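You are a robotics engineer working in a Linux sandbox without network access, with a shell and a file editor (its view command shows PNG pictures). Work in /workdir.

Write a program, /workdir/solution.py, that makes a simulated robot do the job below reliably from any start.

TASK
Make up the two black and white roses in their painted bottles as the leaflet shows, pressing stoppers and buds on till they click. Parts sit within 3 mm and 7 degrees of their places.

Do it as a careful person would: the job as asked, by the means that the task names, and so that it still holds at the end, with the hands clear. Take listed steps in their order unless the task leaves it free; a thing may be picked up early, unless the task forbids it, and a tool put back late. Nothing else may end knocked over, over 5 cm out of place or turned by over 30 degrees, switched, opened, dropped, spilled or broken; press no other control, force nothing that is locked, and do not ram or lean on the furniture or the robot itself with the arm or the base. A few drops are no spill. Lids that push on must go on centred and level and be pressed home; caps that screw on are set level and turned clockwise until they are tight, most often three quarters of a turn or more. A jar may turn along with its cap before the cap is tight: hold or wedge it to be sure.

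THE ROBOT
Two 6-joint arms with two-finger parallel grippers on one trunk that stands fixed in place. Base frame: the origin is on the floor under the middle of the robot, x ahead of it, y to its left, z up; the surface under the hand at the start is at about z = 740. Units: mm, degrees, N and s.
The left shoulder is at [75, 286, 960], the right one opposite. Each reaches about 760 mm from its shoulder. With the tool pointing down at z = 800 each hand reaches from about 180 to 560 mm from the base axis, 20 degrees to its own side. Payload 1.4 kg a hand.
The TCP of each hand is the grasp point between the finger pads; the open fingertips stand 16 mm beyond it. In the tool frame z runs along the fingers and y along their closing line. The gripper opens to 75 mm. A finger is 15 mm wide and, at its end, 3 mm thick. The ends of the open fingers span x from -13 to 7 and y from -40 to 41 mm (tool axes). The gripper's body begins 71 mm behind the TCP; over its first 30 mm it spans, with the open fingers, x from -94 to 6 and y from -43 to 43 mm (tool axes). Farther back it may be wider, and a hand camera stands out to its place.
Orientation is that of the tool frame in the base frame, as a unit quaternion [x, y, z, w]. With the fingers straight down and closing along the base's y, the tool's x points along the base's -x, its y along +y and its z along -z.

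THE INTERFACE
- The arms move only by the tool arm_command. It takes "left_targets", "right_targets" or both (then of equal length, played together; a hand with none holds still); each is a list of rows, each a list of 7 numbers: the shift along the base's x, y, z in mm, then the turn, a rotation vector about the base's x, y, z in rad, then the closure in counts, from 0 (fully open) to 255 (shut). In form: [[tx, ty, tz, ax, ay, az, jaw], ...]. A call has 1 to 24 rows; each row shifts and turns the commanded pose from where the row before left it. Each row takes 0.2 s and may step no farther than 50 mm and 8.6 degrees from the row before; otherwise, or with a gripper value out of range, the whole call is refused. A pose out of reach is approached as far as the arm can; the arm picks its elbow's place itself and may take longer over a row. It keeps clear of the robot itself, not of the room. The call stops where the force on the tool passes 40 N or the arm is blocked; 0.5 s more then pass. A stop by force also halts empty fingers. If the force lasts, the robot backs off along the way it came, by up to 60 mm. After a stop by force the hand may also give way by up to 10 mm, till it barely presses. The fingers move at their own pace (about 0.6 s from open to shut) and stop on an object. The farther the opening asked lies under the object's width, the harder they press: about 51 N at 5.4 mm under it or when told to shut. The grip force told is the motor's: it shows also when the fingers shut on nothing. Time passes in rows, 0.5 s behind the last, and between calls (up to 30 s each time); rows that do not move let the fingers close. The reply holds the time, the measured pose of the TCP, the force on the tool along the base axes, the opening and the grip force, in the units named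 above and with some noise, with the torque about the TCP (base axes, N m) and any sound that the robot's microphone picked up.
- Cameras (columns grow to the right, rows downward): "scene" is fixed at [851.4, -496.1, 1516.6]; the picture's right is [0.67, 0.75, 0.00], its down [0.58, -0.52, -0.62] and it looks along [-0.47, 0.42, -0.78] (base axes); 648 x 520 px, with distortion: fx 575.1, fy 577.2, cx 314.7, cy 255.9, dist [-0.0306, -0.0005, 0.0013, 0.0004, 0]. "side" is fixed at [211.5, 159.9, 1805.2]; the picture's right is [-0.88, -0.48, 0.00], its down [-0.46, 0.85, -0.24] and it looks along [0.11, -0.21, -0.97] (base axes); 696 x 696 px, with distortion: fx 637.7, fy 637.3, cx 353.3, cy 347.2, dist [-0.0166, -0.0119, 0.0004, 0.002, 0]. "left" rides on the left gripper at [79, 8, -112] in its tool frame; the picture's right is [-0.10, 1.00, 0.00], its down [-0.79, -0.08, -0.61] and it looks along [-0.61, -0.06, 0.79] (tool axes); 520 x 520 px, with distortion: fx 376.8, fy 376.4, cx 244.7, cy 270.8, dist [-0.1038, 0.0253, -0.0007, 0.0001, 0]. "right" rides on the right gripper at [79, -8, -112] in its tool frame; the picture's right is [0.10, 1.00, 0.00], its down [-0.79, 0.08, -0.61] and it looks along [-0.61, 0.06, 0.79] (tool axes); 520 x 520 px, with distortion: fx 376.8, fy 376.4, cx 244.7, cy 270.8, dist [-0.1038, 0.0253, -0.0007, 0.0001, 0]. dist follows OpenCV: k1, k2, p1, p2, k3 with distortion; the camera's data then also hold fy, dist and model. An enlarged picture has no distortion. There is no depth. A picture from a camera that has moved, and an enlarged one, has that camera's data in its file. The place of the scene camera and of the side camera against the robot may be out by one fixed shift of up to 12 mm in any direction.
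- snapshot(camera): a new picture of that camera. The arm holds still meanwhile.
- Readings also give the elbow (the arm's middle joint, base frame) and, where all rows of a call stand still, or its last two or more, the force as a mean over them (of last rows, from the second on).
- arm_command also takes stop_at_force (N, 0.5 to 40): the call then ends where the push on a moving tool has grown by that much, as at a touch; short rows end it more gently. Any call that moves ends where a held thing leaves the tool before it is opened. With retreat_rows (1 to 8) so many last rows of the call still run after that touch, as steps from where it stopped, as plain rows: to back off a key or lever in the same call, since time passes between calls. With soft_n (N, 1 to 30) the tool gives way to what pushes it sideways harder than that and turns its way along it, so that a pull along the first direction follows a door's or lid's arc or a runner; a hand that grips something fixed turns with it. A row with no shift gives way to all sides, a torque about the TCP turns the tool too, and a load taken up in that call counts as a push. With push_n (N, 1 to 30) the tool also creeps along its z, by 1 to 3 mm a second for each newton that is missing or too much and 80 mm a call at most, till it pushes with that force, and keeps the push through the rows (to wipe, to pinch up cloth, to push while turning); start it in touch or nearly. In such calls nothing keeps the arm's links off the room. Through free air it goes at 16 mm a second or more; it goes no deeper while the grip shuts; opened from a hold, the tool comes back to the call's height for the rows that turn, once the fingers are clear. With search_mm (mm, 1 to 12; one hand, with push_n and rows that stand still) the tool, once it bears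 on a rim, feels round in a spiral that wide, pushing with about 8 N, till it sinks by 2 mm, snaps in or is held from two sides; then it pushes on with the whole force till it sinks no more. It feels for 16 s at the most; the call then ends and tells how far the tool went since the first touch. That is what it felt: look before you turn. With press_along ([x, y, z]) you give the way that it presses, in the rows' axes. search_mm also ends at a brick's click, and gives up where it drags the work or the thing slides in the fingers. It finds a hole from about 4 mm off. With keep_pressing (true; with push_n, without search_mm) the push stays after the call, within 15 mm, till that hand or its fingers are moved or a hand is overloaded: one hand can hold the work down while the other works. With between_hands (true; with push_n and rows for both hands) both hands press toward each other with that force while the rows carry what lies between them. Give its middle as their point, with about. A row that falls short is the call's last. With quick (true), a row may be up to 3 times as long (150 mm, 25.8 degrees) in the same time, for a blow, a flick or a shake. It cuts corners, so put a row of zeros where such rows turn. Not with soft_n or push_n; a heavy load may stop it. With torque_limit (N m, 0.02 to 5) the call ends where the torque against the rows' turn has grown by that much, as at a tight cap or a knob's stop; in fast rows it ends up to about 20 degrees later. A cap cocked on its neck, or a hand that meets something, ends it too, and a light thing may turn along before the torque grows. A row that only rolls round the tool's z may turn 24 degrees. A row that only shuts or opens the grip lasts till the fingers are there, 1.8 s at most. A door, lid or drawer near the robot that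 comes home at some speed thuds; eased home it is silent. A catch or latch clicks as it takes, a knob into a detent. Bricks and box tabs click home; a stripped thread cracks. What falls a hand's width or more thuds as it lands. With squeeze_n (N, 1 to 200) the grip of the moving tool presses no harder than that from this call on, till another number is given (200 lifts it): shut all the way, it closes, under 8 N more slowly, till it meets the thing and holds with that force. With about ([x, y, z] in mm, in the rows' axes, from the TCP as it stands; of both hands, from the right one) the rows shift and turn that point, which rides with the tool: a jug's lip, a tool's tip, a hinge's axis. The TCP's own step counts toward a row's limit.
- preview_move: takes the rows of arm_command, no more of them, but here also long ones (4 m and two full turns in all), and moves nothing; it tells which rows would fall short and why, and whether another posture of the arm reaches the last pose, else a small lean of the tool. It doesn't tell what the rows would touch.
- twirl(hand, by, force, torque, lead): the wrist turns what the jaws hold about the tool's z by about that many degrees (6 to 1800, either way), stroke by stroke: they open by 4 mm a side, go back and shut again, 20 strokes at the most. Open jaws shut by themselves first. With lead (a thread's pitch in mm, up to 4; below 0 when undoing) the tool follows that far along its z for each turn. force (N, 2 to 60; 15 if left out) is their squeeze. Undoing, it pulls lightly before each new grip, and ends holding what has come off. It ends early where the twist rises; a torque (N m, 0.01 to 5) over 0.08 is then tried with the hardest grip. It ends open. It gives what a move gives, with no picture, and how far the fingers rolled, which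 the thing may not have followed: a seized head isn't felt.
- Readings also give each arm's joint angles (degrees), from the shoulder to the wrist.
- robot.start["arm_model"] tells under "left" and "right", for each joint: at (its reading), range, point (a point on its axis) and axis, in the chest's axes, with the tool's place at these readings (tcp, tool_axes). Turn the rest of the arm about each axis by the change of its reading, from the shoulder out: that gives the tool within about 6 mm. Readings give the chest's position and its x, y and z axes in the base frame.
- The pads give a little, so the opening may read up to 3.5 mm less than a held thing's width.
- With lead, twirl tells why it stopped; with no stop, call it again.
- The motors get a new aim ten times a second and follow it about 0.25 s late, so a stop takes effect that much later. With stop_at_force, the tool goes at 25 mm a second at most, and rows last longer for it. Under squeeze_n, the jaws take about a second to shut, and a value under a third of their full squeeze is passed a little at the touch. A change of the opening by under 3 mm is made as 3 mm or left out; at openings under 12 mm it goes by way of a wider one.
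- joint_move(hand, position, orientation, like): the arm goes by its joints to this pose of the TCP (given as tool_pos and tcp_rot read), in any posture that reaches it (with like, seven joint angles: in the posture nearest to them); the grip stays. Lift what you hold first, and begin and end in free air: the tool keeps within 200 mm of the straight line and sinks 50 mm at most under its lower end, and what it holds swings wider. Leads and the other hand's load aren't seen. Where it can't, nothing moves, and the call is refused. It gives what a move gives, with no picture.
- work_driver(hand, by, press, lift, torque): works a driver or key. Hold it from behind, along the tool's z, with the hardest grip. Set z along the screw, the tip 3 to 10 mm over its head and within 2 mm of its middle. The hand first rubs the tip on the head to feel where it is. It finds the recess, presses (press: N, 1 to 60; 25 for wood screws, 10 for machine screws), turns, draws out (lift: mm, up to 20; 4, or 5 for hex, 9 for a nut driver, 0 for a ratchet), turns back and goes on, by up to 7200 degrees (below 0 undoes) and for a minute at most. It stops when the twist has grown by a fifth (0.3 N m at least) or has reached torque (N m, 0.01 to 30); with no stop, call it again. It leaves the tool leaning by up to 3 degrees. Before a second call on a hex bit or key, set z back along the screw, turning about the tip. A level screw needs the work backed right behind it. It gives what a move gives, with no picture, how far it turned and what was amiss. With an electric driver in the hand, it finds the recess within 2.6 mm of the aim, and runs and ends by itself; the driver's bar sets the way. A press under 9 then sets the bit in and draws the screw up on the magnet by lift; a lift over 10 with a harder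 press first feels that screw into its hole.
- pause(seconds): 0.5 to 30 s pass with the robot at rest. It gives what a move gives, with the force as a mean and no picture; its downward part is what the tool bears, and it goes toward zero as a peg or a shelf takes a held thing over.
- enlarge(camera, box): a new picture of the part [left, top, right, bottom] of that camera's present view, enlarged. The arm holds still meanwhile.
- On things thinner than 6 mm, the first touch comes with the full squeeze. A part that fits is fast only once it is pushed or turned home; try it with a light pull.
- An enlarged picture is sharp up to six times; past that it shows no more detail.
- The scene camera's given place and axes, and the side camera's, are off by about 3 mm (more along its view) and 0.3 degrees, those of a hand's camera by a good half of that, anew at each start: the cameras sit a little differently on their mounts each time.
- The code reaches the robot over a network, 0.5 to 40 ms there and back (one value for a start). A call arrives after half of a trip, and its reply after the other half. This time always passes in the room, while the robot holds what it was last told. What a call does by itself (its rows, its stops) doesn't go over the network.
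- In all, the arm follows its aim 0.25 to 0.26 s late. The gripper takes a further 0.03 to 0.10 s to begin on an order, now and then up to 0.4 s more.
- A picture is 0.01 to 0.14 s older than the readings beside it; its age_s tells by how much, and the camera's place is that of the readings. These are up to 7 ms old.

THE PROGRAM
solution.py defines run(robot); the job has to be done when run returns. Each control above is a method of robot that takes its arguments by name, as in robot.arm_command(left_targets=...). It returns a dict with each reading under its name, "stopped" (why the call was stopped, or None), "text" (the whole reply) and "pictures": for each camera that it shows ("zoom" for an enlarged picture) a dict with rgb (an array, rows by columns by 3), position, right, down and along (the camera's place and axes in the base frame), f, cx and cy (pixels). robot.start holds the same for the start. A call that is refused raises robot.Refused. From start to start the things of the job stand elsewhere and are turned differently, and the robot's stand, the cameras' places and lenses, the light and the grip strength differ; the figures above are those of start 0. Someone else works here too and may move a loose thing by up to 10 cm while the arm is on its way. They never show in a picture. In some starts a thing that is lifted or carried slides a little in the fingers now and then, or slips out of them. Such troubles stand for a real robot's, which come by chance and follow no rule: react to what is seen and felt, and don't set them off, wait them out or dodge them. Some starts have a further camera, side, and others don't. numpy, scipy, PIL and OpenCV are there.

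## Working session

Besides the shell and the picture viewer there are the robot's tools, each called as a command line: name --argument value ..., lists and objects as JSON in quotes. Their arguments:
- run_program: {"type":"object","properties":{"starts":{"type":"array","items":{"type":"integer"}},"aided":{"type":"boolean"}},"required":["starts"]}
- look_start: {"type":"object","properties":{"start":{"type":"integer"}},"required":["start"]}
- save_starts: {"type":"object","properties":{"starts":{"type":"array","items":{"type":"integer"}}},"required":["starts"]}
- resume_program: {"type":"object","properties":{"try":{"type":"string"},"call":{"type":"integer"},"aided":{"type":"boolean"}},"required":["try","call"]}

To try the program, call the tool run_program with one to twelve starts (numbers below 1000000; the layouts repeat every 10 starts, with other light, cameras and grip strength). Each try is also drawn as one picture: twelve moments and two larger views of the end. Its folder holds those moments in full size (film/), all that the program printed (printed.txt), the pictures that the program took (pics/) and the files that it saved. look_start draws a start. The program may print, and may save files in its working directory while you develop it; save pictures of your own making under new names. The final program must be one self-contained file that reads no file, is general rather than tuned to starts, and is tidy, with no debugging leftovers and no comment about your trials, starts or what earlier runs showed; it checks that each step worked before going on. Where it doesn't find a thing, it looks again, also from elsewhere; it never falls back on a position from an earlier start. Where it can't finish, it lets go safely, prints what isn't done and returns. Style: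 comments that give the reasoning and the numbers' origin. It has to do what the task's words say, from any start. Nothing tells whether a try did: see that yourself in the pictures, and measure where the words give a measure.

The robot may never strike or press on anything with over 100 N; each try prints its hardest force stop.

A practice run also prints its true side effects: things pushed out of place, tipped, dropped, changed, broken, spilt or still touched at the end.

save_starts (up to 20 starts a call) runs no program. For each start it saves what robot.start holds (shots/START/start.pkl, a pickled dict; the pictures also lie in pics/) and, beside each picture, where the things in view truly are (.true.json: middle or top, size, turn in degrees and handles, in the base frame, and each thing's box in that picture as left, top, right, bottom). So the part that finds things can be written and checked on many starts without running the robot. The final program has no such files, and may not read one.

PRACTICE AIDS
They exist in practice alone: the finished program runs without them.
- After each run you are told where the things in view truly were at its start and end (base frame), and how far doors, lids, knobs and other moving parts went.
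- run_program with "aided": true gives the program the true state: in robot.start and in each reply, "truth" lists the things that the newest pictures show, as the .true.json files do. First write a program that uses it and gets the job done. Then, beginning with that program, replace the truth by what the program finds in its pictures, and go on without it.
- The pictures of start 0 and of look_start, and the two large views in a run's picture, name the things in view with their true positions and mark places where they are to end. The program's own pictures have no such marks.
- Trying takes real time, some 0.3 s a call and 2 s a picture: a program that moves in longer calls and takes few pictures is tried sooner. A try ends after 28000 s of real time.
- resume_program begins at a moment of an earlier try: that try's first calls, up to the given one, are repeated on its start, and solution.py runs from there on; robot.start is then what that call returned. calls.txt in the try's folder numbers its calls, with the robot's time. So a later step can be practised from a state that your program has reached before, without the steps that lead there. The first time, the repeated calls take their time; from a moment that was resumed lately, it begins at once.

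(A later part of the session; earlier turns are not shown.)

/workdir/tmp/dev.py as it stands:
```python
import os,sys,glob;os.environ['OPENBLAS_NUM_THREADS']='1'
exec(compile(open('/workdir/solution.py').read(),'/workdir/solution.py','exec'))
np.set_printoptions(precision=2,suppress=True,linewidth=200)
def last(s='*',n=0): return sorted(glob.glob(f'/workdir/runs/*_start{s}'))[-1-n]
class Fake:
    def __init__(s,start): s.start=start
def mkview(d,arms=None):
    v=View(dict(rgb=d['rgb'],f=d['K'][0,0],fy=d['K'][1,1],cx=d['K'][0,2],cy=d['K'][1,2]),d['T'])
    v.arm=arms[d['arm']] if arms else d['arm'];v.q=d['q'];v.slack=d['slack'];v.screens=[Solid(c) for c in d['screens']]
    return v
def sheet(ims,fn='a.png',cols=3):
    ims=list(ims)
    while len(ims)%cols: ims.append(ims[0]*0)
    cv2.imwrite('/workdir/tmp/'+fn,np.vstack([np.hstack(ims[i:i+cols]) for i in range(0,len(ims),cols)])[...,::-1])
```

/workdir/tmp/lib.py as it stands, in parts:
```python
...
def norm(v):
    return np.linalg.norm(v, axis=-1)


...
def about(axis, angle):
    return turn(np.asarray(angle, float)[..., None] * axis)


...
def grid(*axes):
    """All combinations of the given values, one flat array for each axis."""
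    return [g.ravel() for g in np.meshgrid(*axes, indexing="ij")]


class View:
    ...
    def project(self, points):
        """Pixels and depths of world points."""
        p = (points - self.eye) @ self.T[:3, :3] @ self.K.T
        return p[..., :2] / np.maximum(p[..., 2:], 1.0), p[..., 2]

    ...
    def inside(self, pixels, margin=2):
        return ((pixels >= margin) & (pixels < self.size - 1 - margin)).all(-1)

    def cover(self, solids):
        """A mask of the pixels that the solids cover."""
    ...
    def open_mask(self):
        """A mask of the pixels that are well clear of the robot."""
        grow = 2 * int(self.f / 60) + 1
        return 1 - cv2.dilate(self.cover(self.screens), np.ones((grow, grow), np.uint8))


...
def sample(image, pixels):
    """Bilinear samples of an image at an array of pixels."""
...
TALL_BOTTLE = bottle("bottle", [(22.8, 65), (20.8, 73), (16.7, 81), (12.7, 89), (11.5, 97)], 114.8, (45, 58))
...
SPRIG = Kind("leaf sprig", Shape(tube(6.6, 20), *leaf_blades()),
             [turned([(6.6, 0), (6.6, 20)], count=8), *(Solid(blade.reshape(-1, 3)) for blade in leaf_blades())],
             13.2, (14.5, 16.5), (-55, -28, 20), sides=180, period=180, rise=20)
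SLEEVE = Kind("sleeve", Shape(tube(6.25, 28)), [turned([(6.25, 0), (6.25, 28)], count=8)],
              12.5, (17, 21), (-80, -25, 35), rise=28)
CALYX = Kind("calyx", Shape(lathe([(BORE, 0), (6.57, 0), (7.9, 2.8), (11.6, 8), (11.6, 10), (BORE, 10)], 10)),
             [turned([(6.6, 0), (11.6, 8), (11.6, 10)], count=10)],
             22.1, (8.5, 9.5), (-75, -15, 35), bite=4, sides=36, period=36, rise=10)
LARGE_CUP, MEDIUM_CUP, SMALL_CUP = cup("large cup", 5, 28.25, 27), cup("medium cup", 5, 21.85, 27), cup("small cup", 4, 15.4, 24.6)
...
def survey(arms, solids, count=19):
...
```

run_program --starts '[30,31,32,33,34,35,36,37,38,39]' --aided true

```text
start 30: the program ran to its end; ended at 139 s after 79 calls; force stops 0; side effects: none; picture: runs/021_start30/film.png
truly, at the start (base frame, mm): bud bottle middle [638.0, 108.0, 792.0], turned 115.0 degrees; leaf sprig middle [563.0, 183.0, 763.0], turned -6.0 degrees; stem sleeve middle [609.0, -130.0, 754.0], turned -140.0 degrees; calyx middle [414.0, 149.0, 754.0], turned 61.0 degrees; large petal cup middle [412.0, -339.0, 762.0], turned 69.0 degrees; medium petal cup middle [303.0, 102.0, 762.0], turned 9.0 degrees; small petal cup middle [625.0, -328.0, 752.0], turned -91.0 degrees; bud bottle middle [633.0, -259.0, 787.0], turned 148.0 degrees; leaf sprig middle [292.0, -281.0, 763.0], turned -4.0 degrees; stem sleeve middle [269.0, 237.0, 754.0], turned 75.0 degrees; calyx middle [293.0, -129.0, 754.0], turned 60.0 degrees; large petal cup middle [379.0, 333.0, 762.0], turned 114.0 degrees; medium petal cup middle [486.0, -175.0, 762.0], turned -146.0 degrees; small petal cup middle [272.0, 49.0, 752.0], turned -76.0 degrees; name plate middle [545.0, -5.0, 772.0], turned -90.0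 degrees; stopper stem middle [525.0, 235.0, 809.0], turned -90.0 degrees
truly, at the end (base frame, mm): bud bottle middle [638.0, 108.0, 792.0], turned 115.0 degrees; leaf sprig middle [563.0, 183.0, 763.0], turned -6.0 degrees; stem sleeve middle [609.0, -130.0, 754.0], turned -140.0 degrees; calyx middle [414.0, 149.0, 754.0], turned 61.0 degrees; large petal cup middle [412.0, -339.0, 762.0], turned 69.0 degrees; medium petal cup middle [303.0, 102.0, 762.0], turned 9.0 degrees; small petal cup middle [625.0, -328.0, 752.0], turned -91.0 degrees; bud bottle middle [633.0, -259.0, 787.0], turned 148.0 degrees; leaf sprig middle [292.0, -281.0, 763.0], turned -4.0 degrees; stem sleeve middle [269.0, 237.0, 754.0], turned 75.0 degrees; calyx middle [293.0, -129.0, 754.0], turned 60.0 degrees; large petal cup middle [379.0, 333.0, 762.0], turned 114.0 degrees; medium petal cup middle [486.0, -175.0, 762.0], turned -146.0 degrees; small petal cup middle [272.0, 49.0, 752.0], turned -76.0 degrees; name plate middle [545.0, -5.0, 772.0], turned -90.0 degrees; stopper stem middle [525.0, 235.0, 809.0], turned -90.0 degrees
464 79 6

start 31: the program ran to its end; ended at 151 s after 82 calls; force stops 0; side effects: none; picture: runs/021_start31/film.png
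truly, at the start (base frame, mm): bud bottle middle [545.0, 95.0, 806.0], turned -104.0 degrees; leaf sprig middle [663.0, 257.0, 754.0], turned -11.0 degrees; stem sleeve middle [354.0, -97.0, 763.0], turned -175.0 degrees; calyx middle [491.0, 155.0, 754.0], turned 70.0 degrees; large petal cup middle [458.0, -286.0, 762.0], turned -72.0 degrees; medium petal cup middle [272.0, 288.0, 755.0], turned 156.0 degrees; small petal cup middle [571.0, -407.0, 752.0], turned -86.0 degrees; bud bottle middle [541.0, -67.0, 796.0], turned 180.0 degrees; leaf sprig middle [643.0, -367.0, 754.0], turned -28.0 degrees; stem sleeve middle [309.0, 114.0, 763.0], turned -137.0 degrees; calyx middle [520.0, -401.0, 745.0], turned -115.0 degrees; large petal cup middle [395.0, 330.0, 762.0], turned 93.0 degrees; medium petal cup middle [459.0, -175.0, 762.0], turned 100.0 degrees; small petal cup middle [409.0, 143.0, 761.0], turned 66.0 degrees; name plate middle [545.0, -5.0, 772.0], turned -90.0 degrees; stopper stem middle [525.0, 235.0, 809.0], turned -90.0 degrees
truly, at the end (base frame, mm): bud bottle middle [545.0, 95.0, 806.0], turned -104.0 degrees; leaf sprig middle [663.0, 257.0, 754.0], turned -11.0 degrees; stem sleeve middle [354.0, -97.0, 763.0], turned -175.0 degrees; calyx middle [491.0, 155.0, 754.0], turned 70.0 degrees; large petal cup middle [458.0, -286.0, 762.0], turned -72.0 degrees; medium petal cup middle [272.0, 288.0, 755.0], turned 156.0 degrees; small petal cup middle [571.0, -407.0, 752.0], turned -86.0 degrees; bud bottle middle [541.0, -67.0, 796.0], turned 180.0 degrees; leaf sprig middle [643.0, -367.0, 754.0], turned -28.0 degrees; stem sleeve middle [309.0, 114.0, 763.0], turned -137.0 degrees; calyx middle [520.0, -401.0, 745.0], turned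 -115.0 degrees; large petal cup middle [395.0, 330.0, 762.0], turned 93.0 degrees; medium petal cup middle [459.0, -175.0, 762.0], turned 100.0 degrees; small petal cup middle [409.0, 143.0, 761.0], turned 66.0 degrees; name plate middle [545.0, -5.0, 772.0], turned -90.0 degrees; stopper stem middle [525.0, 235.0, 809.0], turned -90.0 degrees
496 82 8

start 32: the program ran to its end; ended at 146 s after 80 calls; force stops 0; side effects: none; picture: runs/021_start32/film.png
truly, at the start (base frame, mm): bud bottle middle [664.0, 203.0, 763.0], turned -93.0 degrees; leaf sprig middle [521.0, 70.0, 763.0], turned 146.0 degrees; stem sleeve middle [479.0, -289.0, 763.0], turned 70.0 degrees; calyx middle [347.0, 195.0, 754.0], turned -78.0 degrees; large petal cup middle [514.0, -167.0, 762.0], turned 78.0 degrees; medium petal cup middle [488.0, 152.0, 762.0], turned 84.0 degrees; small petal cup middle [321.0, -157.0, 761.0], turned 120.0 degrees; bud bottle middle [639.0, -85.0, 778.0], turned 108.0 degrees; leaf sprig middle [334.0, -358.0, 763.0], turned -8.0 degrees; stem sleeve middle [315.0, 248.0, 763.0], turned -96.0 degrees; calyx middle [368.0, -285.0, 754.0], turned -17.0 degrees; large petal cup middle [289.0, 326.0, 762.0], turned -92.0 degrees; medium petal cup middle [638.0, -381.0, 753.0], turned 30.0 degrees; small petal cup middle [273.0, 91.0, 753.0], turned -99.0 degrees; name plate middle [545.0, -5.0, 772.0], turned -90.0 degrees; stopper stem middle [525.0, 235.0, 809.0], turned -90.0 degrees
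truly, at the end (base frame, mm): bud bottle middle [664.0, 203.0, 763.0], turned -93.0 degrees; leaf sprig middle [521.0, 70.0, 763.0], turned 146.0 degrees; stem sleeve middle [479.0, -289.0, 763.0], turned 70.0 degrees; calyx middle [347.0, 195.0, 754.0], turned -78.0 degrees; large petal cup middle [514.0, -167.0, 762.0], turned 78.0 degrees; medium petal cup middle [488.0, 152.0, 762.0], turned 84.0 degrees; small petal cup middle [321.0, -157.0, 761.0], turned 120.0 degrees; bud bottle middle [639.0, -85.0, 778.0], turned 108.0 degrees; leaf sprig middle [334.0, -358.0, 763.0], turned -8.0 degrees; stem sleeve middle [315.0, 248.0, 763.0], turned -96.0 degrees; calyx middle [368.0, -285.0, 754.0], turned -17.0 degrees; large petal cup middle [289.0, 326.0, 762.0], turned -92.0 degrees; medium petal cup middle [638.0, -381.0, 753.0], turned 30.0 degrees; small petal cup middle [273.0, 91.0, 753.0], turned -99.0 degrees; name plate middle [545.0, -5.0, 772.0], turned -90.0 degrees; stopper stem middle [525.0, 235.0, 809.0], turned -90.0 degrees
437 80 6

start 33: the program ran to its end; ended at 152 s after 81 calls; force stops 0; side effects: none; picture: runs/021_start33/film.png
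truly, at the start (base frame, mm): bud bottle middle [729.0, 295.0, 797.0], turned 47.0 degrees; leaf sprig middle [656.0, 160.0, 750.0], turned -101.0 degrees; stem sleeve middle [481.0, -232.0, 763.0], turned -77.0 degrees; calyx middle [437.0, 305.0, 754.0], turned 98.0 degrees; large petal cup middle [364.0, -278.0, 762.0], turned 42.0 degrees; medium petal cup middle [323.0, 348.0, 756.0], turned -73.0 degrees; small petal cup middle [379.0, -156.0, 761.0], turned 148.0 degrees; bud bottle middle [509.0, -181.0, 796.0], turned 30.0 degrees; leaf sprig middle [414.0, -210.0, 763.0], turned 7.0 degrees; stem sleeve middle [538.0, 230.0, 763.0], turned -112.0 degrees; calyx middle [341.0, -83.0, 754.0], turned 100.0 degrees; large petal cup middle [503.0, 345.0, 762.0], turned 10.0 degrees; medium petal cup middle [575.0, -45.0, 762.0], turned 166.0 degrees; small petal cup middle [319.0, 262.0, 752.0], turned -35.0 degrees; name plate middle [595.0, 45.0, 772.0], turned -90.0 degrees; stopper stem middle [575.0, 285.0, 809.0], turned -90.0 degrees
truly, at the end (base frame, mm): bud bottle middle [729.0, 295.0, 797.0], turned 47.0 degrees; leaf sprig middle [656.0, 160.0, 750.0], turned -101.0 degrees; stem sleeve middle [481.0, -232.0, 763.0], turned -77.0 degrees; calyx middle [437.0, 305.0, 754.0], turned 98.0 degrees; large petal cup middle [364.0, -278.0, 762.0], turned 42.0 degrees; medium petal cup middle [323.0, 348.0, 756.0], turned -73.0 degrees; small petal cup middle [379.0, -156.0, 761.0], turned 148.0 degrees; bud bottle middle [509.0, -181.0, 796.0], turned 30.0 degrees; leaf sprig middle [414.0, -210.0, 763.0], turned 7.0 degrees; stem sleeve middle [538.0, 230.0, 763.0], turned -112.0 degrees; calyx middle [341.0, -83.0, 754.0], turned 100.0 degrees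; large petal cup middle [503.0, 345.0, 762.0], turned 10.0 degrees; medium petal cup middle [575.0, -45.0, 762.0], turned 166.0 degrees; small petal cup middle [319.0, 262.0, 752.0], turned -35.0 degrees; name plate middle [595.0, 45.0, 772.0], turned -90.0 degrees; stopper stem middle [575.0, 285.0, 809.0], turned -90.0 degrees
462 81 6

start 34: the program ran to its end; ended at 140 s after 80 calls; force stops 0; side effects: none; picture: runs/021_start34/film.png
truly, at the start (base frame, mm): bud bottle middle [500.0, 270.0, 806.0], turned 3.0 degrees; leaf sprig middle [564.0, 5.0, 763.0], turned -6.0 degrees; stem sleeve middle [550.0, -209.0, 763.0], turned -80.0 degrees; calyx middle [440.0, 134.0, 754.0], turned -172.0 degrees; large petal cup middle [311.0, -154.0, 762.0], turned -21.0 degrees; medium petal cup middle [312.0, 57.0, 762.0], turned -65.0 degrees; small petal cup middle [510.0, -158.0, 761.0], turned -19.0 degrees; bud bottle middle [497.0, -222.0, 796.0], turned -150.0 degrees; leaf sprig middle [540.0, -407.0, 763.0], turned -151.0 degrees; stem sleeve middle [343.0, -46.0, 763.0], turned 129.0 degrees; calyx middle [458.0, -284.0, 754.0], turned 117.0 degrees; large petal cup middle [405.0, 214.0, 762.0], turned 87.0 degrees; medium petal cup middle [389.0, -214.0, 762.0], turned -114.0 degrees; small petal cup middle [298.0, 281.0, 761.0], turned 58.0 degrees; name plate middle [545.0, -55.0, 772.0], turned -90.0 degrees; stopper stem middle [525.0, 185.0, 809.0], turned -90.0 degrees
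truly, at the end (base frame, mm): bud bottle middle [500.0, 270.0, 806.0], turned 3.0 degrees; leaf sprig middle [564.0, 5.0, 763.0], turned -6.0 degrees; stem sleeve middle [550.0, -209.0, 763.0], turned -80.0 degrees; calyx middle [440.0, 134.0, 754.0], turned -172.0 degrees; large petal cup middle [311.0, -154.0, 762.0], turned -21.0 degrees; medium petal cup middle [312.0, 57.0, 762.0], turned -65.0 degrees; small petal cup middle [510.0, -158.0, 761.0], turned -19.0 degrees; bud bottle middle [497.0, -222.0, 796.0], turned -150.0 degrees; leaf sprig middle [540.0, -407.0, 763.0], turned -151.0 degrees; stem sleeve middle [343.0, -46.0, 763.0], turned 129.0 degrees; calyx middle [458.0, -284.0, 754.0], turned 117.0 degrees; large petal cup middle [405.0, 214.0, 762.0], turned 87.0 degrees; medium petal cup middle [389.0, -214.0, 762.0], turned -114.0 degrees; small petal cup middle [298.0, 281.0, 761.0], turned 58.0 degrees; name plate middle [545.0, -55.0, 772.0], turned -90.0 degrees; stopper stem middle [525.0, 185.0, 809.0], turned -90.0 degrees
473 80 7

start 35: the program ran to its end; ended at 149 s after 81 calls; force stops 0; side effects: none; picture: runs/021_start35/film.png
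truly, at the start (base frame, mm): bud bottle middle [592.0, 108.0, 806.0], turned -98.0 degrees; leaf sprig middle [618.0, 322.0, 763.0], turned -95.0 degrees; stem sleeve middle [627.0, -186.0, 763.0], turned 165.0 degrees; calyx middle [526.0, 286.0, 754.0], turned -56.0 degrees; large petal cup middle [380.0, -61.0, 762.0], turned -146.0 degrees; medium petal cup middle [322.0, 215.0, 755.0], turned -82.0 degrees; small petal cup middle [357.0, -146.0, 761.0], turned -34.0 degrees; bud bottle middle [519.0, -145.0, 796.0], turned 111.0 degrees; leaf sprig middle [612.0, -334.0, 755.0], turned -86.0 degrees; stem sleeve middle [321.0, 272.0, 746.0], turned -90.0 degrees; calyx middle [680.0, -239.0, 745.0], turned 127.0 degrees; large petal cup middle [315.0, 67.0, 754.0], turned 122.0 degrees; medium petal cup middle [520.0, -281.0, 762.0], turned 56.0 degrees; small petal cup middle [445.0, 306.0, 761.0], turned 20.0 degrees; name plate middle [595.0, 45.0, 772.0], turned -90.0 degrees; stopper stem middle [575.0, 285.0, 809.0], turned -90.0 degrees
truly, at the end (base frame, mm): bud bottle middle [592.0, 108.0, 806.0], turned -98.0 degrees; leaf sprig middle [618.0, 322.0, 763.0], turned -95.0 degrees; stem sleeve middle [627.0, -186.0, 763.0], turned 165.0 degrees; calyx middle [526.0, 286.0, 754.0], turned -56.0 degrees; large petal cup middle [380.0, -61.0, 762.0], turned -146.0 degrees; medium petal cup middle [322.0, 215.0, 755.0], turned -82.0 degrees; small petal cup middle [357.0, -146.0, 761.0], turned -34.0 degrees; bud bottle middle [519.0, -145.0, 796.0], turned 111.0 degrees; leaf sprig middle [612.0, -334.0, 755.0], turned -86.0 degrees; stem sleeve middle [321.0, 272.0, 746.0], turned -90.0 degrees; calyx middle [680.0, -239.0, 745.0], turned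 127.0 degrees; large petal cup middle [315.0, 67.0, 754.0], turned 122.0 degrees; medium petal cup middle [520.0, -281.0, 762.0], turned 56.0 degrees; small petal cup middle [445.0, 306.0, 761.0], turned 20.0 degrees; name plate middle [595.0, 45.0, 772.0], turned -90.0 degrees; stopper stem middle [575.0, 285.0, 809.0], turned -90.0 degrees
452 81 8

start 36: the program ran to its end; ended at 156 s after 82 calls; force stops 0; side effects: none; picture: runs/021_start36/film.png
truly, at the start (base frame, mm): bud bottle middle [518.0, 114.0, 806.0], turned 82.0 degrees; leaf sprig middle [573.0, 282.0, 763.0], turned -83.0 degrees; stem sleeve middle [364.0, -334.0, 763.0], turned 148.0 degrees; calyx middle [370.0, 119.0, 754.0], turned 60.0 degrees; large petal cup middle [440.0, -195.0, 762.0], turned 143.0 degrees; medium petal cup middle [460.0, 238.0, 762.0], turned -129.0 degrees; small petal cup middle [502.0, -407.0, 752.0], turned 24.0 degrees; bud bottle middle [566.0, -122.0, 796.0], turned 117.0 degrees; leaf sprig middle [392.0, -133.0, 763.0], turned -1.0 degrees; stem sleeve middle [473.0, 184.0, 763.0], turned -25.0 degrees; calyx middle [404.0, -281.0, 754.0], turned 30.0 degrees; large petal cup middle [295.0, 219.0, 762.0], turned 73.0 degrees; medium petal cup middle [644.0, -270.0, 753.0], turned -178.0 degrees; small petal cup middle [273.0, 85.0, 753.0], turned 143.0 degrees; name plate middle [545.0, -5.0, 772.0], turned -90.0 degrees; stopper stem middle [525.0, 235.0, 809.0], turned -90.0 degrees
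truly, at the end (base frame, mm): bud bottle middle [518.0, 114.0, 806.0], turned 82.0 degrees; leaf sprig middle [573.0, 282.0, 763.0], turned -83.0 degrees; stem sleeve middle [364.0, -334.0, 763.0], turned 148.0 degrees; calyx middle [370.0, 119.0, 754.0], turned 60.0 degrees; large petal cup middle [440.0, -195.0, 762.0], turned 143.0 degrees; medium petal cup middle [460.0, 238.0, 762.0], turned -129.0 degrees; small petal cup middle [502.0, -407.0, 752.0], turned 24.0 degrees; bud bottle middle [566.0, -122.0, 796.0], turned 117.0 degrees; leaf sprig middle [392.0, -133.0, 763.0], turned -1.0 degrees; stem sleeve middle [473.0, 184.0, 763.0], turned -25.0 degrees; calyx middle [404.0, -281.0, 754.0], turned 30.0 degrees; large petal cup middle [295.0, 219.0, 762.0], turned 73.0 degrees; medium petal cup middle [644.0, -270.0, 753.0], turned -178.0 degrees; small petal cup middle [273.0, 85.0, 753.0], turned 143.0 degrees; name plate middle [545.0, -5.0, 772.0], turned -90.0 degrees; stopper stem middle [525.0, 235.0, 809.0], turned -90.0 degrees
461 82 6

start 37: the program ran to its end; ended at 153 s after 81 calls; force stops 0; side effects: none; picture: runs/021_start37/film.png
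truly, at the start (base frame, mm): bud bottle middle [574.0, 47.0, 806.0], turned 179.0 degrees; leaf sprig middle [596.0, 228.0, 755.0], turned -177.0 degrees; stem sleeve middle [406.0, -203.0, 763.0], turned -9.0 degrees; calyx middle [265.0, 135.0, 745.0], turned -1.0 degrees; large petal cup middle [344.0, -335.0, 762.0], turned 136.0 degrees; medium petal cup middle [369.0, 183.0, 762.0], turned 17.0 degrees; small petal cup middle [526.0, -128.0, 761.0], turned 125.0 degrees; bud bottle middle [525.0, -215.0, 796.0], turned -90.0 degrees; leaf sprig middle [645.0, -407.0, 754.0], turned -39.0 degrees; stem sleeve middle [485.0, 230.0, 763.0], turned 119.0 degrees; calyx middle [327.0, -168.0, 754.0], turned 36.0 degrees; large petal cup middle [430.0, 265.0, 762.0], turned -90.0 degrees; medium petal cup middle [598.0, -265.0, 756.0], turned -115.0 degrees; small petal cup middle [294.0, -25.0, 761.0], turned -55.0 degrees; name plate middle [545.0, -55.0, 772.0], turned -90.0 degrees; stopper stem middle [525.0, 185.0, 809.0], turned -90.0 degrees
truly, at the end (base frame, mm): bud bottle middle [574.0, 47.0, 806.0], turned 179.0 degrees; leaf sprig middle [596.0, 228.0, 755.0], turned -177.0 degrees; stem sleeve middle [406.0, -203.0, 763.0], turned -9.0 degrees; calyx middle [265.0, 135.0, 745.0], turned -1.0 degrees; large petal cup middle [344.0, -335.0, 762.0], turned 136.0 degrees; medium petal cup middle [369.0, 183.0, 762.0], turned 17.0 degrees; small petal cup middle [526.0, -128.0, 761.0], turned 125.0 degrees; bud bottle middle [525.0, -215.0, 796.0], turned -90.0 degrees; leaf sprig middle [645.0, -407.0, 754.0], turned -39.0 degrees; stem sleeve middle [485.0, 230.0, 763.0], turned 119.0 degrees; calyx middle [327.0, -168.0, 754.0], turned 36.0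 degrees; large petal cup middle [430.0, 265.0, 762.0], turned -90.0 degrees; medium petal cup middle [598.0, -265.0, 756.0], turned -115.0 degrees; small petal cup middle [294.0, -25.0, 761.0], turned -55.0 degrees; name plate middle [545.0, -55.0, 772.0], turned -90.0 degrees; stopper stem middle [525.0, 185.0, 809.0], turned -90.0 degrees
444 81 7

start 38: the program ran to its end; ended at 148 s after 81 calls; force stops 0; side effects: none; picture: runs/021_start38/film.png
truly, at the start (base frame, mm): bud bottle middle [646.0, 162.0, 784.0], turned 122.0 degrees; leaf sprig middle [525.0, 365.0, 763.0], turned 0.0 degrees; stem sleeve middle [616.0, -232.0, 754.0], turned 163.0 degrees; calyx middle [276.0, 129.0, 748.0], turned 107.0 degrees; large petal cup middle [426.0, -245.0, 762.0], turned -127.0 degrees; medium petal cup middle [468.0, 281.0, 762.0], turned 160.0 degrees; small petal cup middle [496.0, -145.0, 761.0], turned -115.0 degrees; bud bottle middle [408.0, -97.0, 796.0], turned -137.0 degrees; leaf sprig middle [299.0, -180.0, 763.0], turned 152.0 degrees; stem sleeve middle [296.0, 276.0, 763.0], turned -51.0 degrees; calyx middle [581.0, -360.0, 745.0], turned -173.0 degrees; large petal cup middle [367.0, 300.0, 762.0], turned -116.0 degrees; medium petal cup middle [597.0, -93.0, 755.0], turned 144.0 degrees; small petal cup middle [343.0, 156.0, 761.0], turned 116.0 degrees; name plate middle [545.0, 45.0, 772.0], turned -90.0 degrees; stopper stem middle [525.0, 285.0, 809.0], turned -90.0 degrees
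truly, at the end (base frame, mm): bud bottle middle [646.0, 162.0, 784.0], turned 122.0 degrees; leaf sprig middle [525.0, 365.0, 763.0], turned 0.0 degrees; stem sleeve middle [616.0, -232.0, 754.0], turned 163.0 degrees; calyx middle [276.0, 129.0, 748.0], turned 107.0 degrees; large petal cup middle [426.0, -245.0, 762.0], turned -127.0 degrees; medium petal cup middle [468.0, 281.0, 762.0], turned 160.0 degrees; small petal cup middle [496.0, -145.0, 761.0], turned -115.0 degrees; bud bottle middle [408.0, -97.0, 796.0], turned -137.0 degrees; leaf sprig middle [299.0, -180.0, 763.0], turned 152.0 degrees; stem sleeve middle [296.0, 276.0, 763.0], turned -51.0 degrees; calyx middle [581.0, -360.0, 745.0], turned -173.0 degrees; large petal cup middle [367.0, 300.0, 762.0], turned -116.0 degrees; medium petal cup middle [597.0, -93.0, 755.0], turned 144.0 degrees; small petal cup middle [343.0, 156.0, 761.0], turned 116.0 degrees; name plate middle [545.0, 45.0, 772.0], turned -90.0 degrees; stopper stem middle [525.0, 285.0, 809.0], turned -90.0 degrees
458 81 6

start 39: the program ran to its end; ended at 140 s after 80 calls; force stops 0; side effects: none; picture: runs/021_start39/film.png
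truly, at the start (base frame, mm): bud bottle middle [587.0, 47.0, 806.0], turned -117.0 degrees; leaf sprig middle [657.0, 254.0, 754.0], turned -143.0 degrees; stem sleeve middle [385.0, -168.0, 763.0], turned 111.0 degrees; calyx middle [489.0, 122.0, 754.0], turned -89.0 degrees; large petal cup middle [352.0, -231.0, 762.0], turned 95.0 degrees; medium petal cup middle [388.0, 58.0, 762.0], turned -103.0 degrees; small petal cup middle [341.0, -374.0, 761.0], turned 145.0 degrees; bud bottle middle [517.0, -319.0, 796.0], turned 110.0 degrees; leaf sprig middle [488.0, -235.0, 763.0], turned 152.0 degrees; stem sleeve middle [380.0, -3.0, 763.0], turned 125.0 degrees; calyx middle [402.0, -309.0, 754.0], turned 127.0 degrees; large petal cup middle [392.0, 242.0, 762.0], turned 65.0 degrees; medium petal cup middle [667.0, -399.0, 753.0], turned 29.0 degrees; small petal cup middle [434.0, 136.0, 761.0], turned 90.0 degrees; name plate middle [595.0, -55.0, 772.0], turned -90.0 degrees; stopper stem middle [575.0, 185.0, 809.0], turned -90.0 degrees
truly, at the end (base frame, mm): bud bottle middle [587.0, 47.0, 806.0], turned -117.0 degrees; leaf sprig middle [657.0, 254.0, 754.0], turned -143.0 degrees; stem sleeve middle [385.0, -168.0, 763.0], turned 111.0 degrees; calyx middle [489.0, 122.0, 754.0], turned -89.0 degrees; large petal cup middle [352.0, -231.0, 762.0], turned 95.0 degrees; medium petal cup middle [388.0, 58.0, 762.0], turned -103.0 degrees; small petal cup middle [341.0, -374.0, 761.0], turned 145.0 degrees; bud bottle middle [517.0, -319.0, 796.0], turned 110.0 degrees; leaf sprig middle [488.0, -235.0, 763.0], turned 152.0 degrees; stem sleeve middle [380.0, -3.0, 763.0], turned 125.0 degrees; calyx middle [402.0, -309.0, 754.0], turned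 127.0 degrees; large petal cup middle [392.0, 242.0, 762.0], turned 65.0 degrees; medium petal cup middle [667.0, -399.0, 753.0], turned 29.0 degrees; small petal cup middle [434.0, 136.0, 761.0], turned 90.0 degrees; name plate middle [595.0, -55.0, 772.0], turned -90.0 degrees; stopper stem middle [575.0, 185.0, 809.0], turned -90.0 degrees
408 80 6
```

```bash
cd /workdir && cat >> tmp/dev.py <<'E'
def load(n,run='021'):
    d=pickle.load(open(glob.glob(f'/workdir/runs/{run}_start{n}/survey.pkl')[0],'rb'))
    views=[mkview(v) for v in d['views']];T=[]
    for t in d.get('truth',[]):
        if not any(u['name']==t['name'] and norm(np.array(u['centre'])-t['centre'])<8 for u in T): T.append(t)
    return d,views,d['P'],T
E
cat > tmp/t.py <<'E'
from dev import *
ims=[]
for n in (30,32,33,35,38,39):
    d,V,P,T=load(n)
    for i in (3,11,22,30): ims.append(cv2.resize(V[i].rgb,(260,260),interpolation=cv2.INTER_AREA))
print(T[0])
sheet(ims,cols=6)
E
cd tmp && python3 t.py
```

```text
{'name': 'bud bottle', 'centre': [587.0, 47.0, 806.0], 'size': [45.0, 45.0, 115.0], 'yaw': -117.0, 'tilt': 0, 'foot_top_z': [749.0, 864.0]}
```

View /workdir/tmp/a.png

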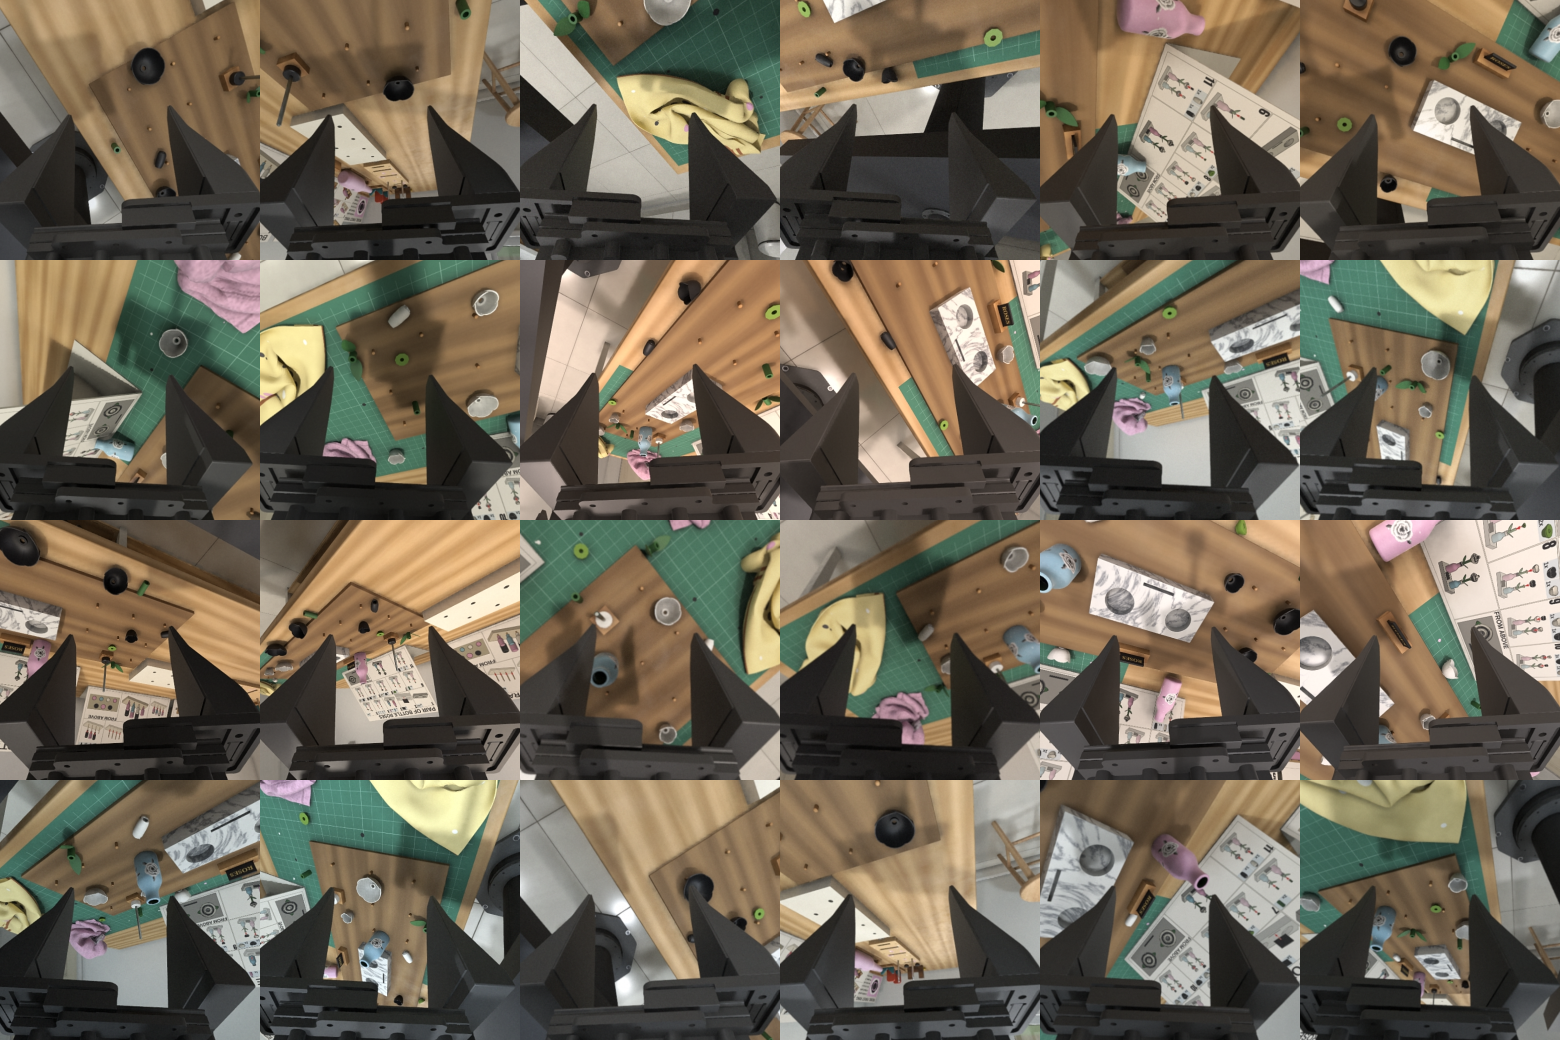

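```bash
cd /workdir && cat > tmp/t.py <<'E'
from dev import *
def ch(c): c=np.asarray(c,float);return np.log(c[...,[0,2]]/c[...,[1]])
for n in range(30,40):
    d,V,P,T=load(n)
    pl=[t for t in T if t['name']=='name plate'][0]['centre'];b=np.array([pl[0]-120,pl[1],777])
    for arm in ('left','right'):
        G=[];M=[];W=[]
        for v in V:
            if v.arm!=arm: continue
            m=cv2.erode(v.cover(v.screens),np.ones((15,15),np.uint8))>0
            g=v.rgb[m].mean(0)
            x,y=grid(np.arange(-20,40,3),np.arange(-25,25,3));px=v.project(b+np.c_[x,y,0*x])[0]
            ok=v.inside(px)&(sample(v.open_mask(),px)>0)
            if ok.mean()>.8:
                c=np.median(sample(v.rgb,px[ok]),0);G.append(np.r_[ch(g),g[1]]);M.append(np.r_[ch(c),c[1]])
        G=np.array(G);M=np.array(M)
        print(n,arm[0],len(G),'grip',G.mean(0),G.std(0),'marble',M.mean(0),M.std(0),'diff',(M-G)[:,:2].mean(0),(M-G)[:,:2].std(0))
E
cd tmp && python3 t.py
```

```text
30 l 7 grip [ 0.03 -0.05 54.18] [0.01 0.01 7.67] marble [ -0.01  -0.01 195.5 ] [0.  0.  9.1] diff [-0.04  0.04] [0.01 0.01]
30 r 9 grip [ 0.04 -0.06 53.27] [0.   0.01 4.63] marble [  0.02  -0.03 202.33] [ 0.01  0.   16.26] diff [-0.02  0.03] [0.01 0.01]
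31 l 9 grip [ 0.05 -0.06 65.98] [0.01 0.01 6.51] marble [  0.02  -0.01 228.33] [ 0.    0.   14.17] diff [-0.03  0.04] [0.01 0.01]
31 r 10 grip [-0.   -0.05 51.29] [0.01 0.01 5.01] marble [ -0.02  -0.02 197.85] [ 0.    0.   15.37] diff [-0.01  0.03] [0.01 0.01]
32 l 5 grip [ 0.09 -0.11 57.11] [0.01 0.01 4.59] marble [  0.05  -0.07 185.2 ] [0.01 0.   5.35] diff [-0.04  0.05] [0.02 0.01]
32 r 9 grip [ 0.03 -0.09 52.05] [0.01 0.02 5.79] marble [  0.01  -0.05 196.  ] [ 0.   0.  24.6] diff [-0.02  0.04] [0.01 0.02]
33 l 9 grip [ 0.13 -0.1  65.4 ] [0.01 0.01 7.98] marble [  0.06  -0.07 228.33] [ 0.03  0.01 21.11] diff [-0.06  0.04] [0.03 0.02]
33 r 4 grip [ 0.01 -0.04 60.9 ] [0.01 0.01 5.71] marble [ -0.01  -0.02 230.5 ] [0.01 0.   8.96] diff [-0.02  0.02] [0.01 0.01]
34 l 5 grip [ 0.01 -0.02 62.13] [0.01 0.01 8.63] marble [ -0.01   0.   222.9 ] [0.   0.   7.35] diff [-0.02  0.03] [0.01 0.01]
34 r 9 grip [ 0.03 -0.02 51.71] [0.   0.01 3.52] marble [  0.01   0.01 206.22] [ 0.    0.   11.88] diff [-0.03  0.02] [0.01 0.01]
35 l 7 grip [ 0.08 -0.08 59.14] [0.01 0.01 5.64] marble [  0.04  -0.06 209.71] [ 0.01  0.   17.44] diff [-0.03  0.02] [0.01 0.01]
35 r 9 grip [ 0.07 -0.07 52.16] [0.01 0.01 5.52] marble [  0.04  -0.04 199.94] [ 0.    0.   14.24] diff [-0.03  0.03] [0.01 0.01]
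36 l 8 grip [ 0.07 -0.08 63.74] [0.01 0.01 6.55] marble [  0.03  -0.04 228.31] [ 0.01  0.01 13.42] diff [-0.04  0.04] [0.01 0.01]
36 r 10 grip [ 0.04 -0.05 56.2 ] [0.01 0.01 3.9 ] marble [  0.01  -0.02 206.5 ] [ 0.01  0.01 13.75] diff [-0.02  0.02] [0.01 0.02]
37 l 6 grip [ 0.01 -0.06 54.89] [0.01 0.01 6.75] marble [ -0.02  -0.02 196.75] [0.   0.   9.84] diff [-0.03  0.04] [0.01 0.01]
37 r 8 grip [ 0.05 -0.09 52.73] [0.01 0.01 4.51] marble [  0.03  -0.05 200.69] [ 0.    0.01 20.  ] diff [-0.03  0.03] [0.01 0.01]
38 l 7 grip [ 0.07 -0.06 65.84] [0.01 0.01 5.59] marble [  0.04  -0.02 215.5 ] [ 0.01  0.01 16.53] diff [-0.04  0.04] [0.02 0.02]
38 r 7 grip [-0.03 -0.01 53.75] [0.01 0.01 6.22] marble [ -0.07   0.03 196.  ] [ 0.04  0.02 32.3 ] diff [-0.03  0.04] [0.05 0.03]
39 l 7 grip [-0.01 -0.02 61.4 ] [0.01 0.01 6.46] marble [ -0.03   0.03 201.36] [0.   0.   5.98] diff [-0.03  0.04] [0.01 0.01]
39 r 7 grip [-0.   -0.03 47.08] [0.   0.01 5.63] marble [ -0.02   0.01 178.93] [ 0.    0.   11.51] diff [-0.02  0.05] [0.   0.01]
```

```bash
cd /workdir && cat > tmp/t.py <<'E'
from dev import *
rng=np.random.default_rng(0)
S={}
KN=[TALL_BOTTLE,SPRIG,SLEEVE,CALYX,LARGE_CUP,MEDIUM_CUP,SMALL_CUP]
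for n in range(30,40):
    d,V,P,T=load(n)
    pl=[t for t in T if t['name']=='name plate'][0]['centre'];b=np.array([pl[0]-120,pl[1],749])
    gain={}
    for arm in ('left','right'):
        g=np.median([v.rgb[cv2.erode(v.cover(v.screens),np.ones((15,15),np.uint8))>0].mean(0) for v in V if v.arm==arm],0)
        gain[arm]=57*np.array([1.03,1,.965])/g
    for v in V:
        om=v.open_mask();im=cv2.GaussianBlur(v.rgb.astype(np.float32),(0,0),.8)*gain[v.arm].astype(np.float32)
        def add(name,pts):
            px,z=v.project(pts);ok=v.inside(px)&(sample(om,px)>0)&(z>50)&(z<500)
            S.setdefault(name,[]).append(sample(im,px[ok]))
        for t in T:
            c=np.array(t['centre'],float);nm=t['name']
            if t['tilt']>5: continue
            if 'bottle' in nm: add('pink' if t['size'][2]>100 else 'blue',c+rng.uniform(-1,1,(8,3))*[13,13,30]-8*Z)
            if 'sleeve' in nm: add('sleeve',c+rng.uniform(-1,1,(8,3))*[2.5,2.5,9])
            if 'leaf' in nm: 
                a=about(Z,t['yaw']);add('leaf',c+np.outer(rng.choice([-1,1],8),a[:,0])*20+rng.uniform(-2,2,(8,3))+1*Z)
            if 'calyx' in nm: add('lime',c+rng.uniform(-1,1,(8,3))*[5,5,2])
            if 'cup' in nm:
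                add('black' if c[1]>b[1] else 'white',c+rng.uniform(-1,1,(4,3))*[8,8,5])
        add('wood',np.c_[rng.uniform(300,600,40),rng.uniform(50,350,40),np.full(40,749)])
        add('mat',np.c_[rng.uniform(590,650,10),rng.uniform(-400,-100,10),np.full(10,740)]+(b-[425,-5,749]))
        add('ycloth',b+np.c_[rng.uniform(-120,-20,5),rng.uniform(-520,-440,5),np.full(5,5)])
COL=dict(pink=(255,0,255),blue=(0,120,255),sleeve=(0,110,0),leaf=(0,220,0),lime=(170,200,0),black=(0,0,0),white=(150,150,150),wood=(190,100,30),mat=(0,200,200),ycloth=(255,220,0))
ims=[np.full((780,780,3),255,np.uint8) for _ in range(2)]
for k in ('wood','mat','ycloth','white','black','pink','blue','sleeve','leaf','lime'):
    c=np.vstack(S[k]);c=c[rng.permutation(len(c))[:2500]]+8;a=np.log(c[:,0]/c[:,1]);bb=np.log(c[:,2]/c[:,1]);l=c.max(1)-8
    for x,y,w in zip(a,bb,l):
        cv2.circle(ims[0],(int(430+x*400),int(200-y*400)),1,COL[k],-1)
        if k in('white','black','wood','blue','mat','sleeve'): cv2.circle(ims[1],(int(430+(x-y)/2*700),int(770-w*3)),1,COL[k],-1)
for t in np.arange(-1.4,.9,.2):
    cv2.putText(ims[0],'%.1f'%t,(int(430+t*400)-12,770),0,.4,(0,0,0));cv2.putText(ims[0],'%.1f'%t,(2,int(200-t*400)+4),0,.4,(0,0,0))
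    cv2.putText(ims[1],'%.1f'%t,(int(430+t/2*700)-12,770),0,.4,(0,0,0))
for w in range(0,260,20): cv2.putText(ims[1],str(w),(2,770-3*w+4),0,.4,(0,0,0))
sheet(ims,cols=2)
E
cd tmp && python3 t.py
```

```text
(no output)
```

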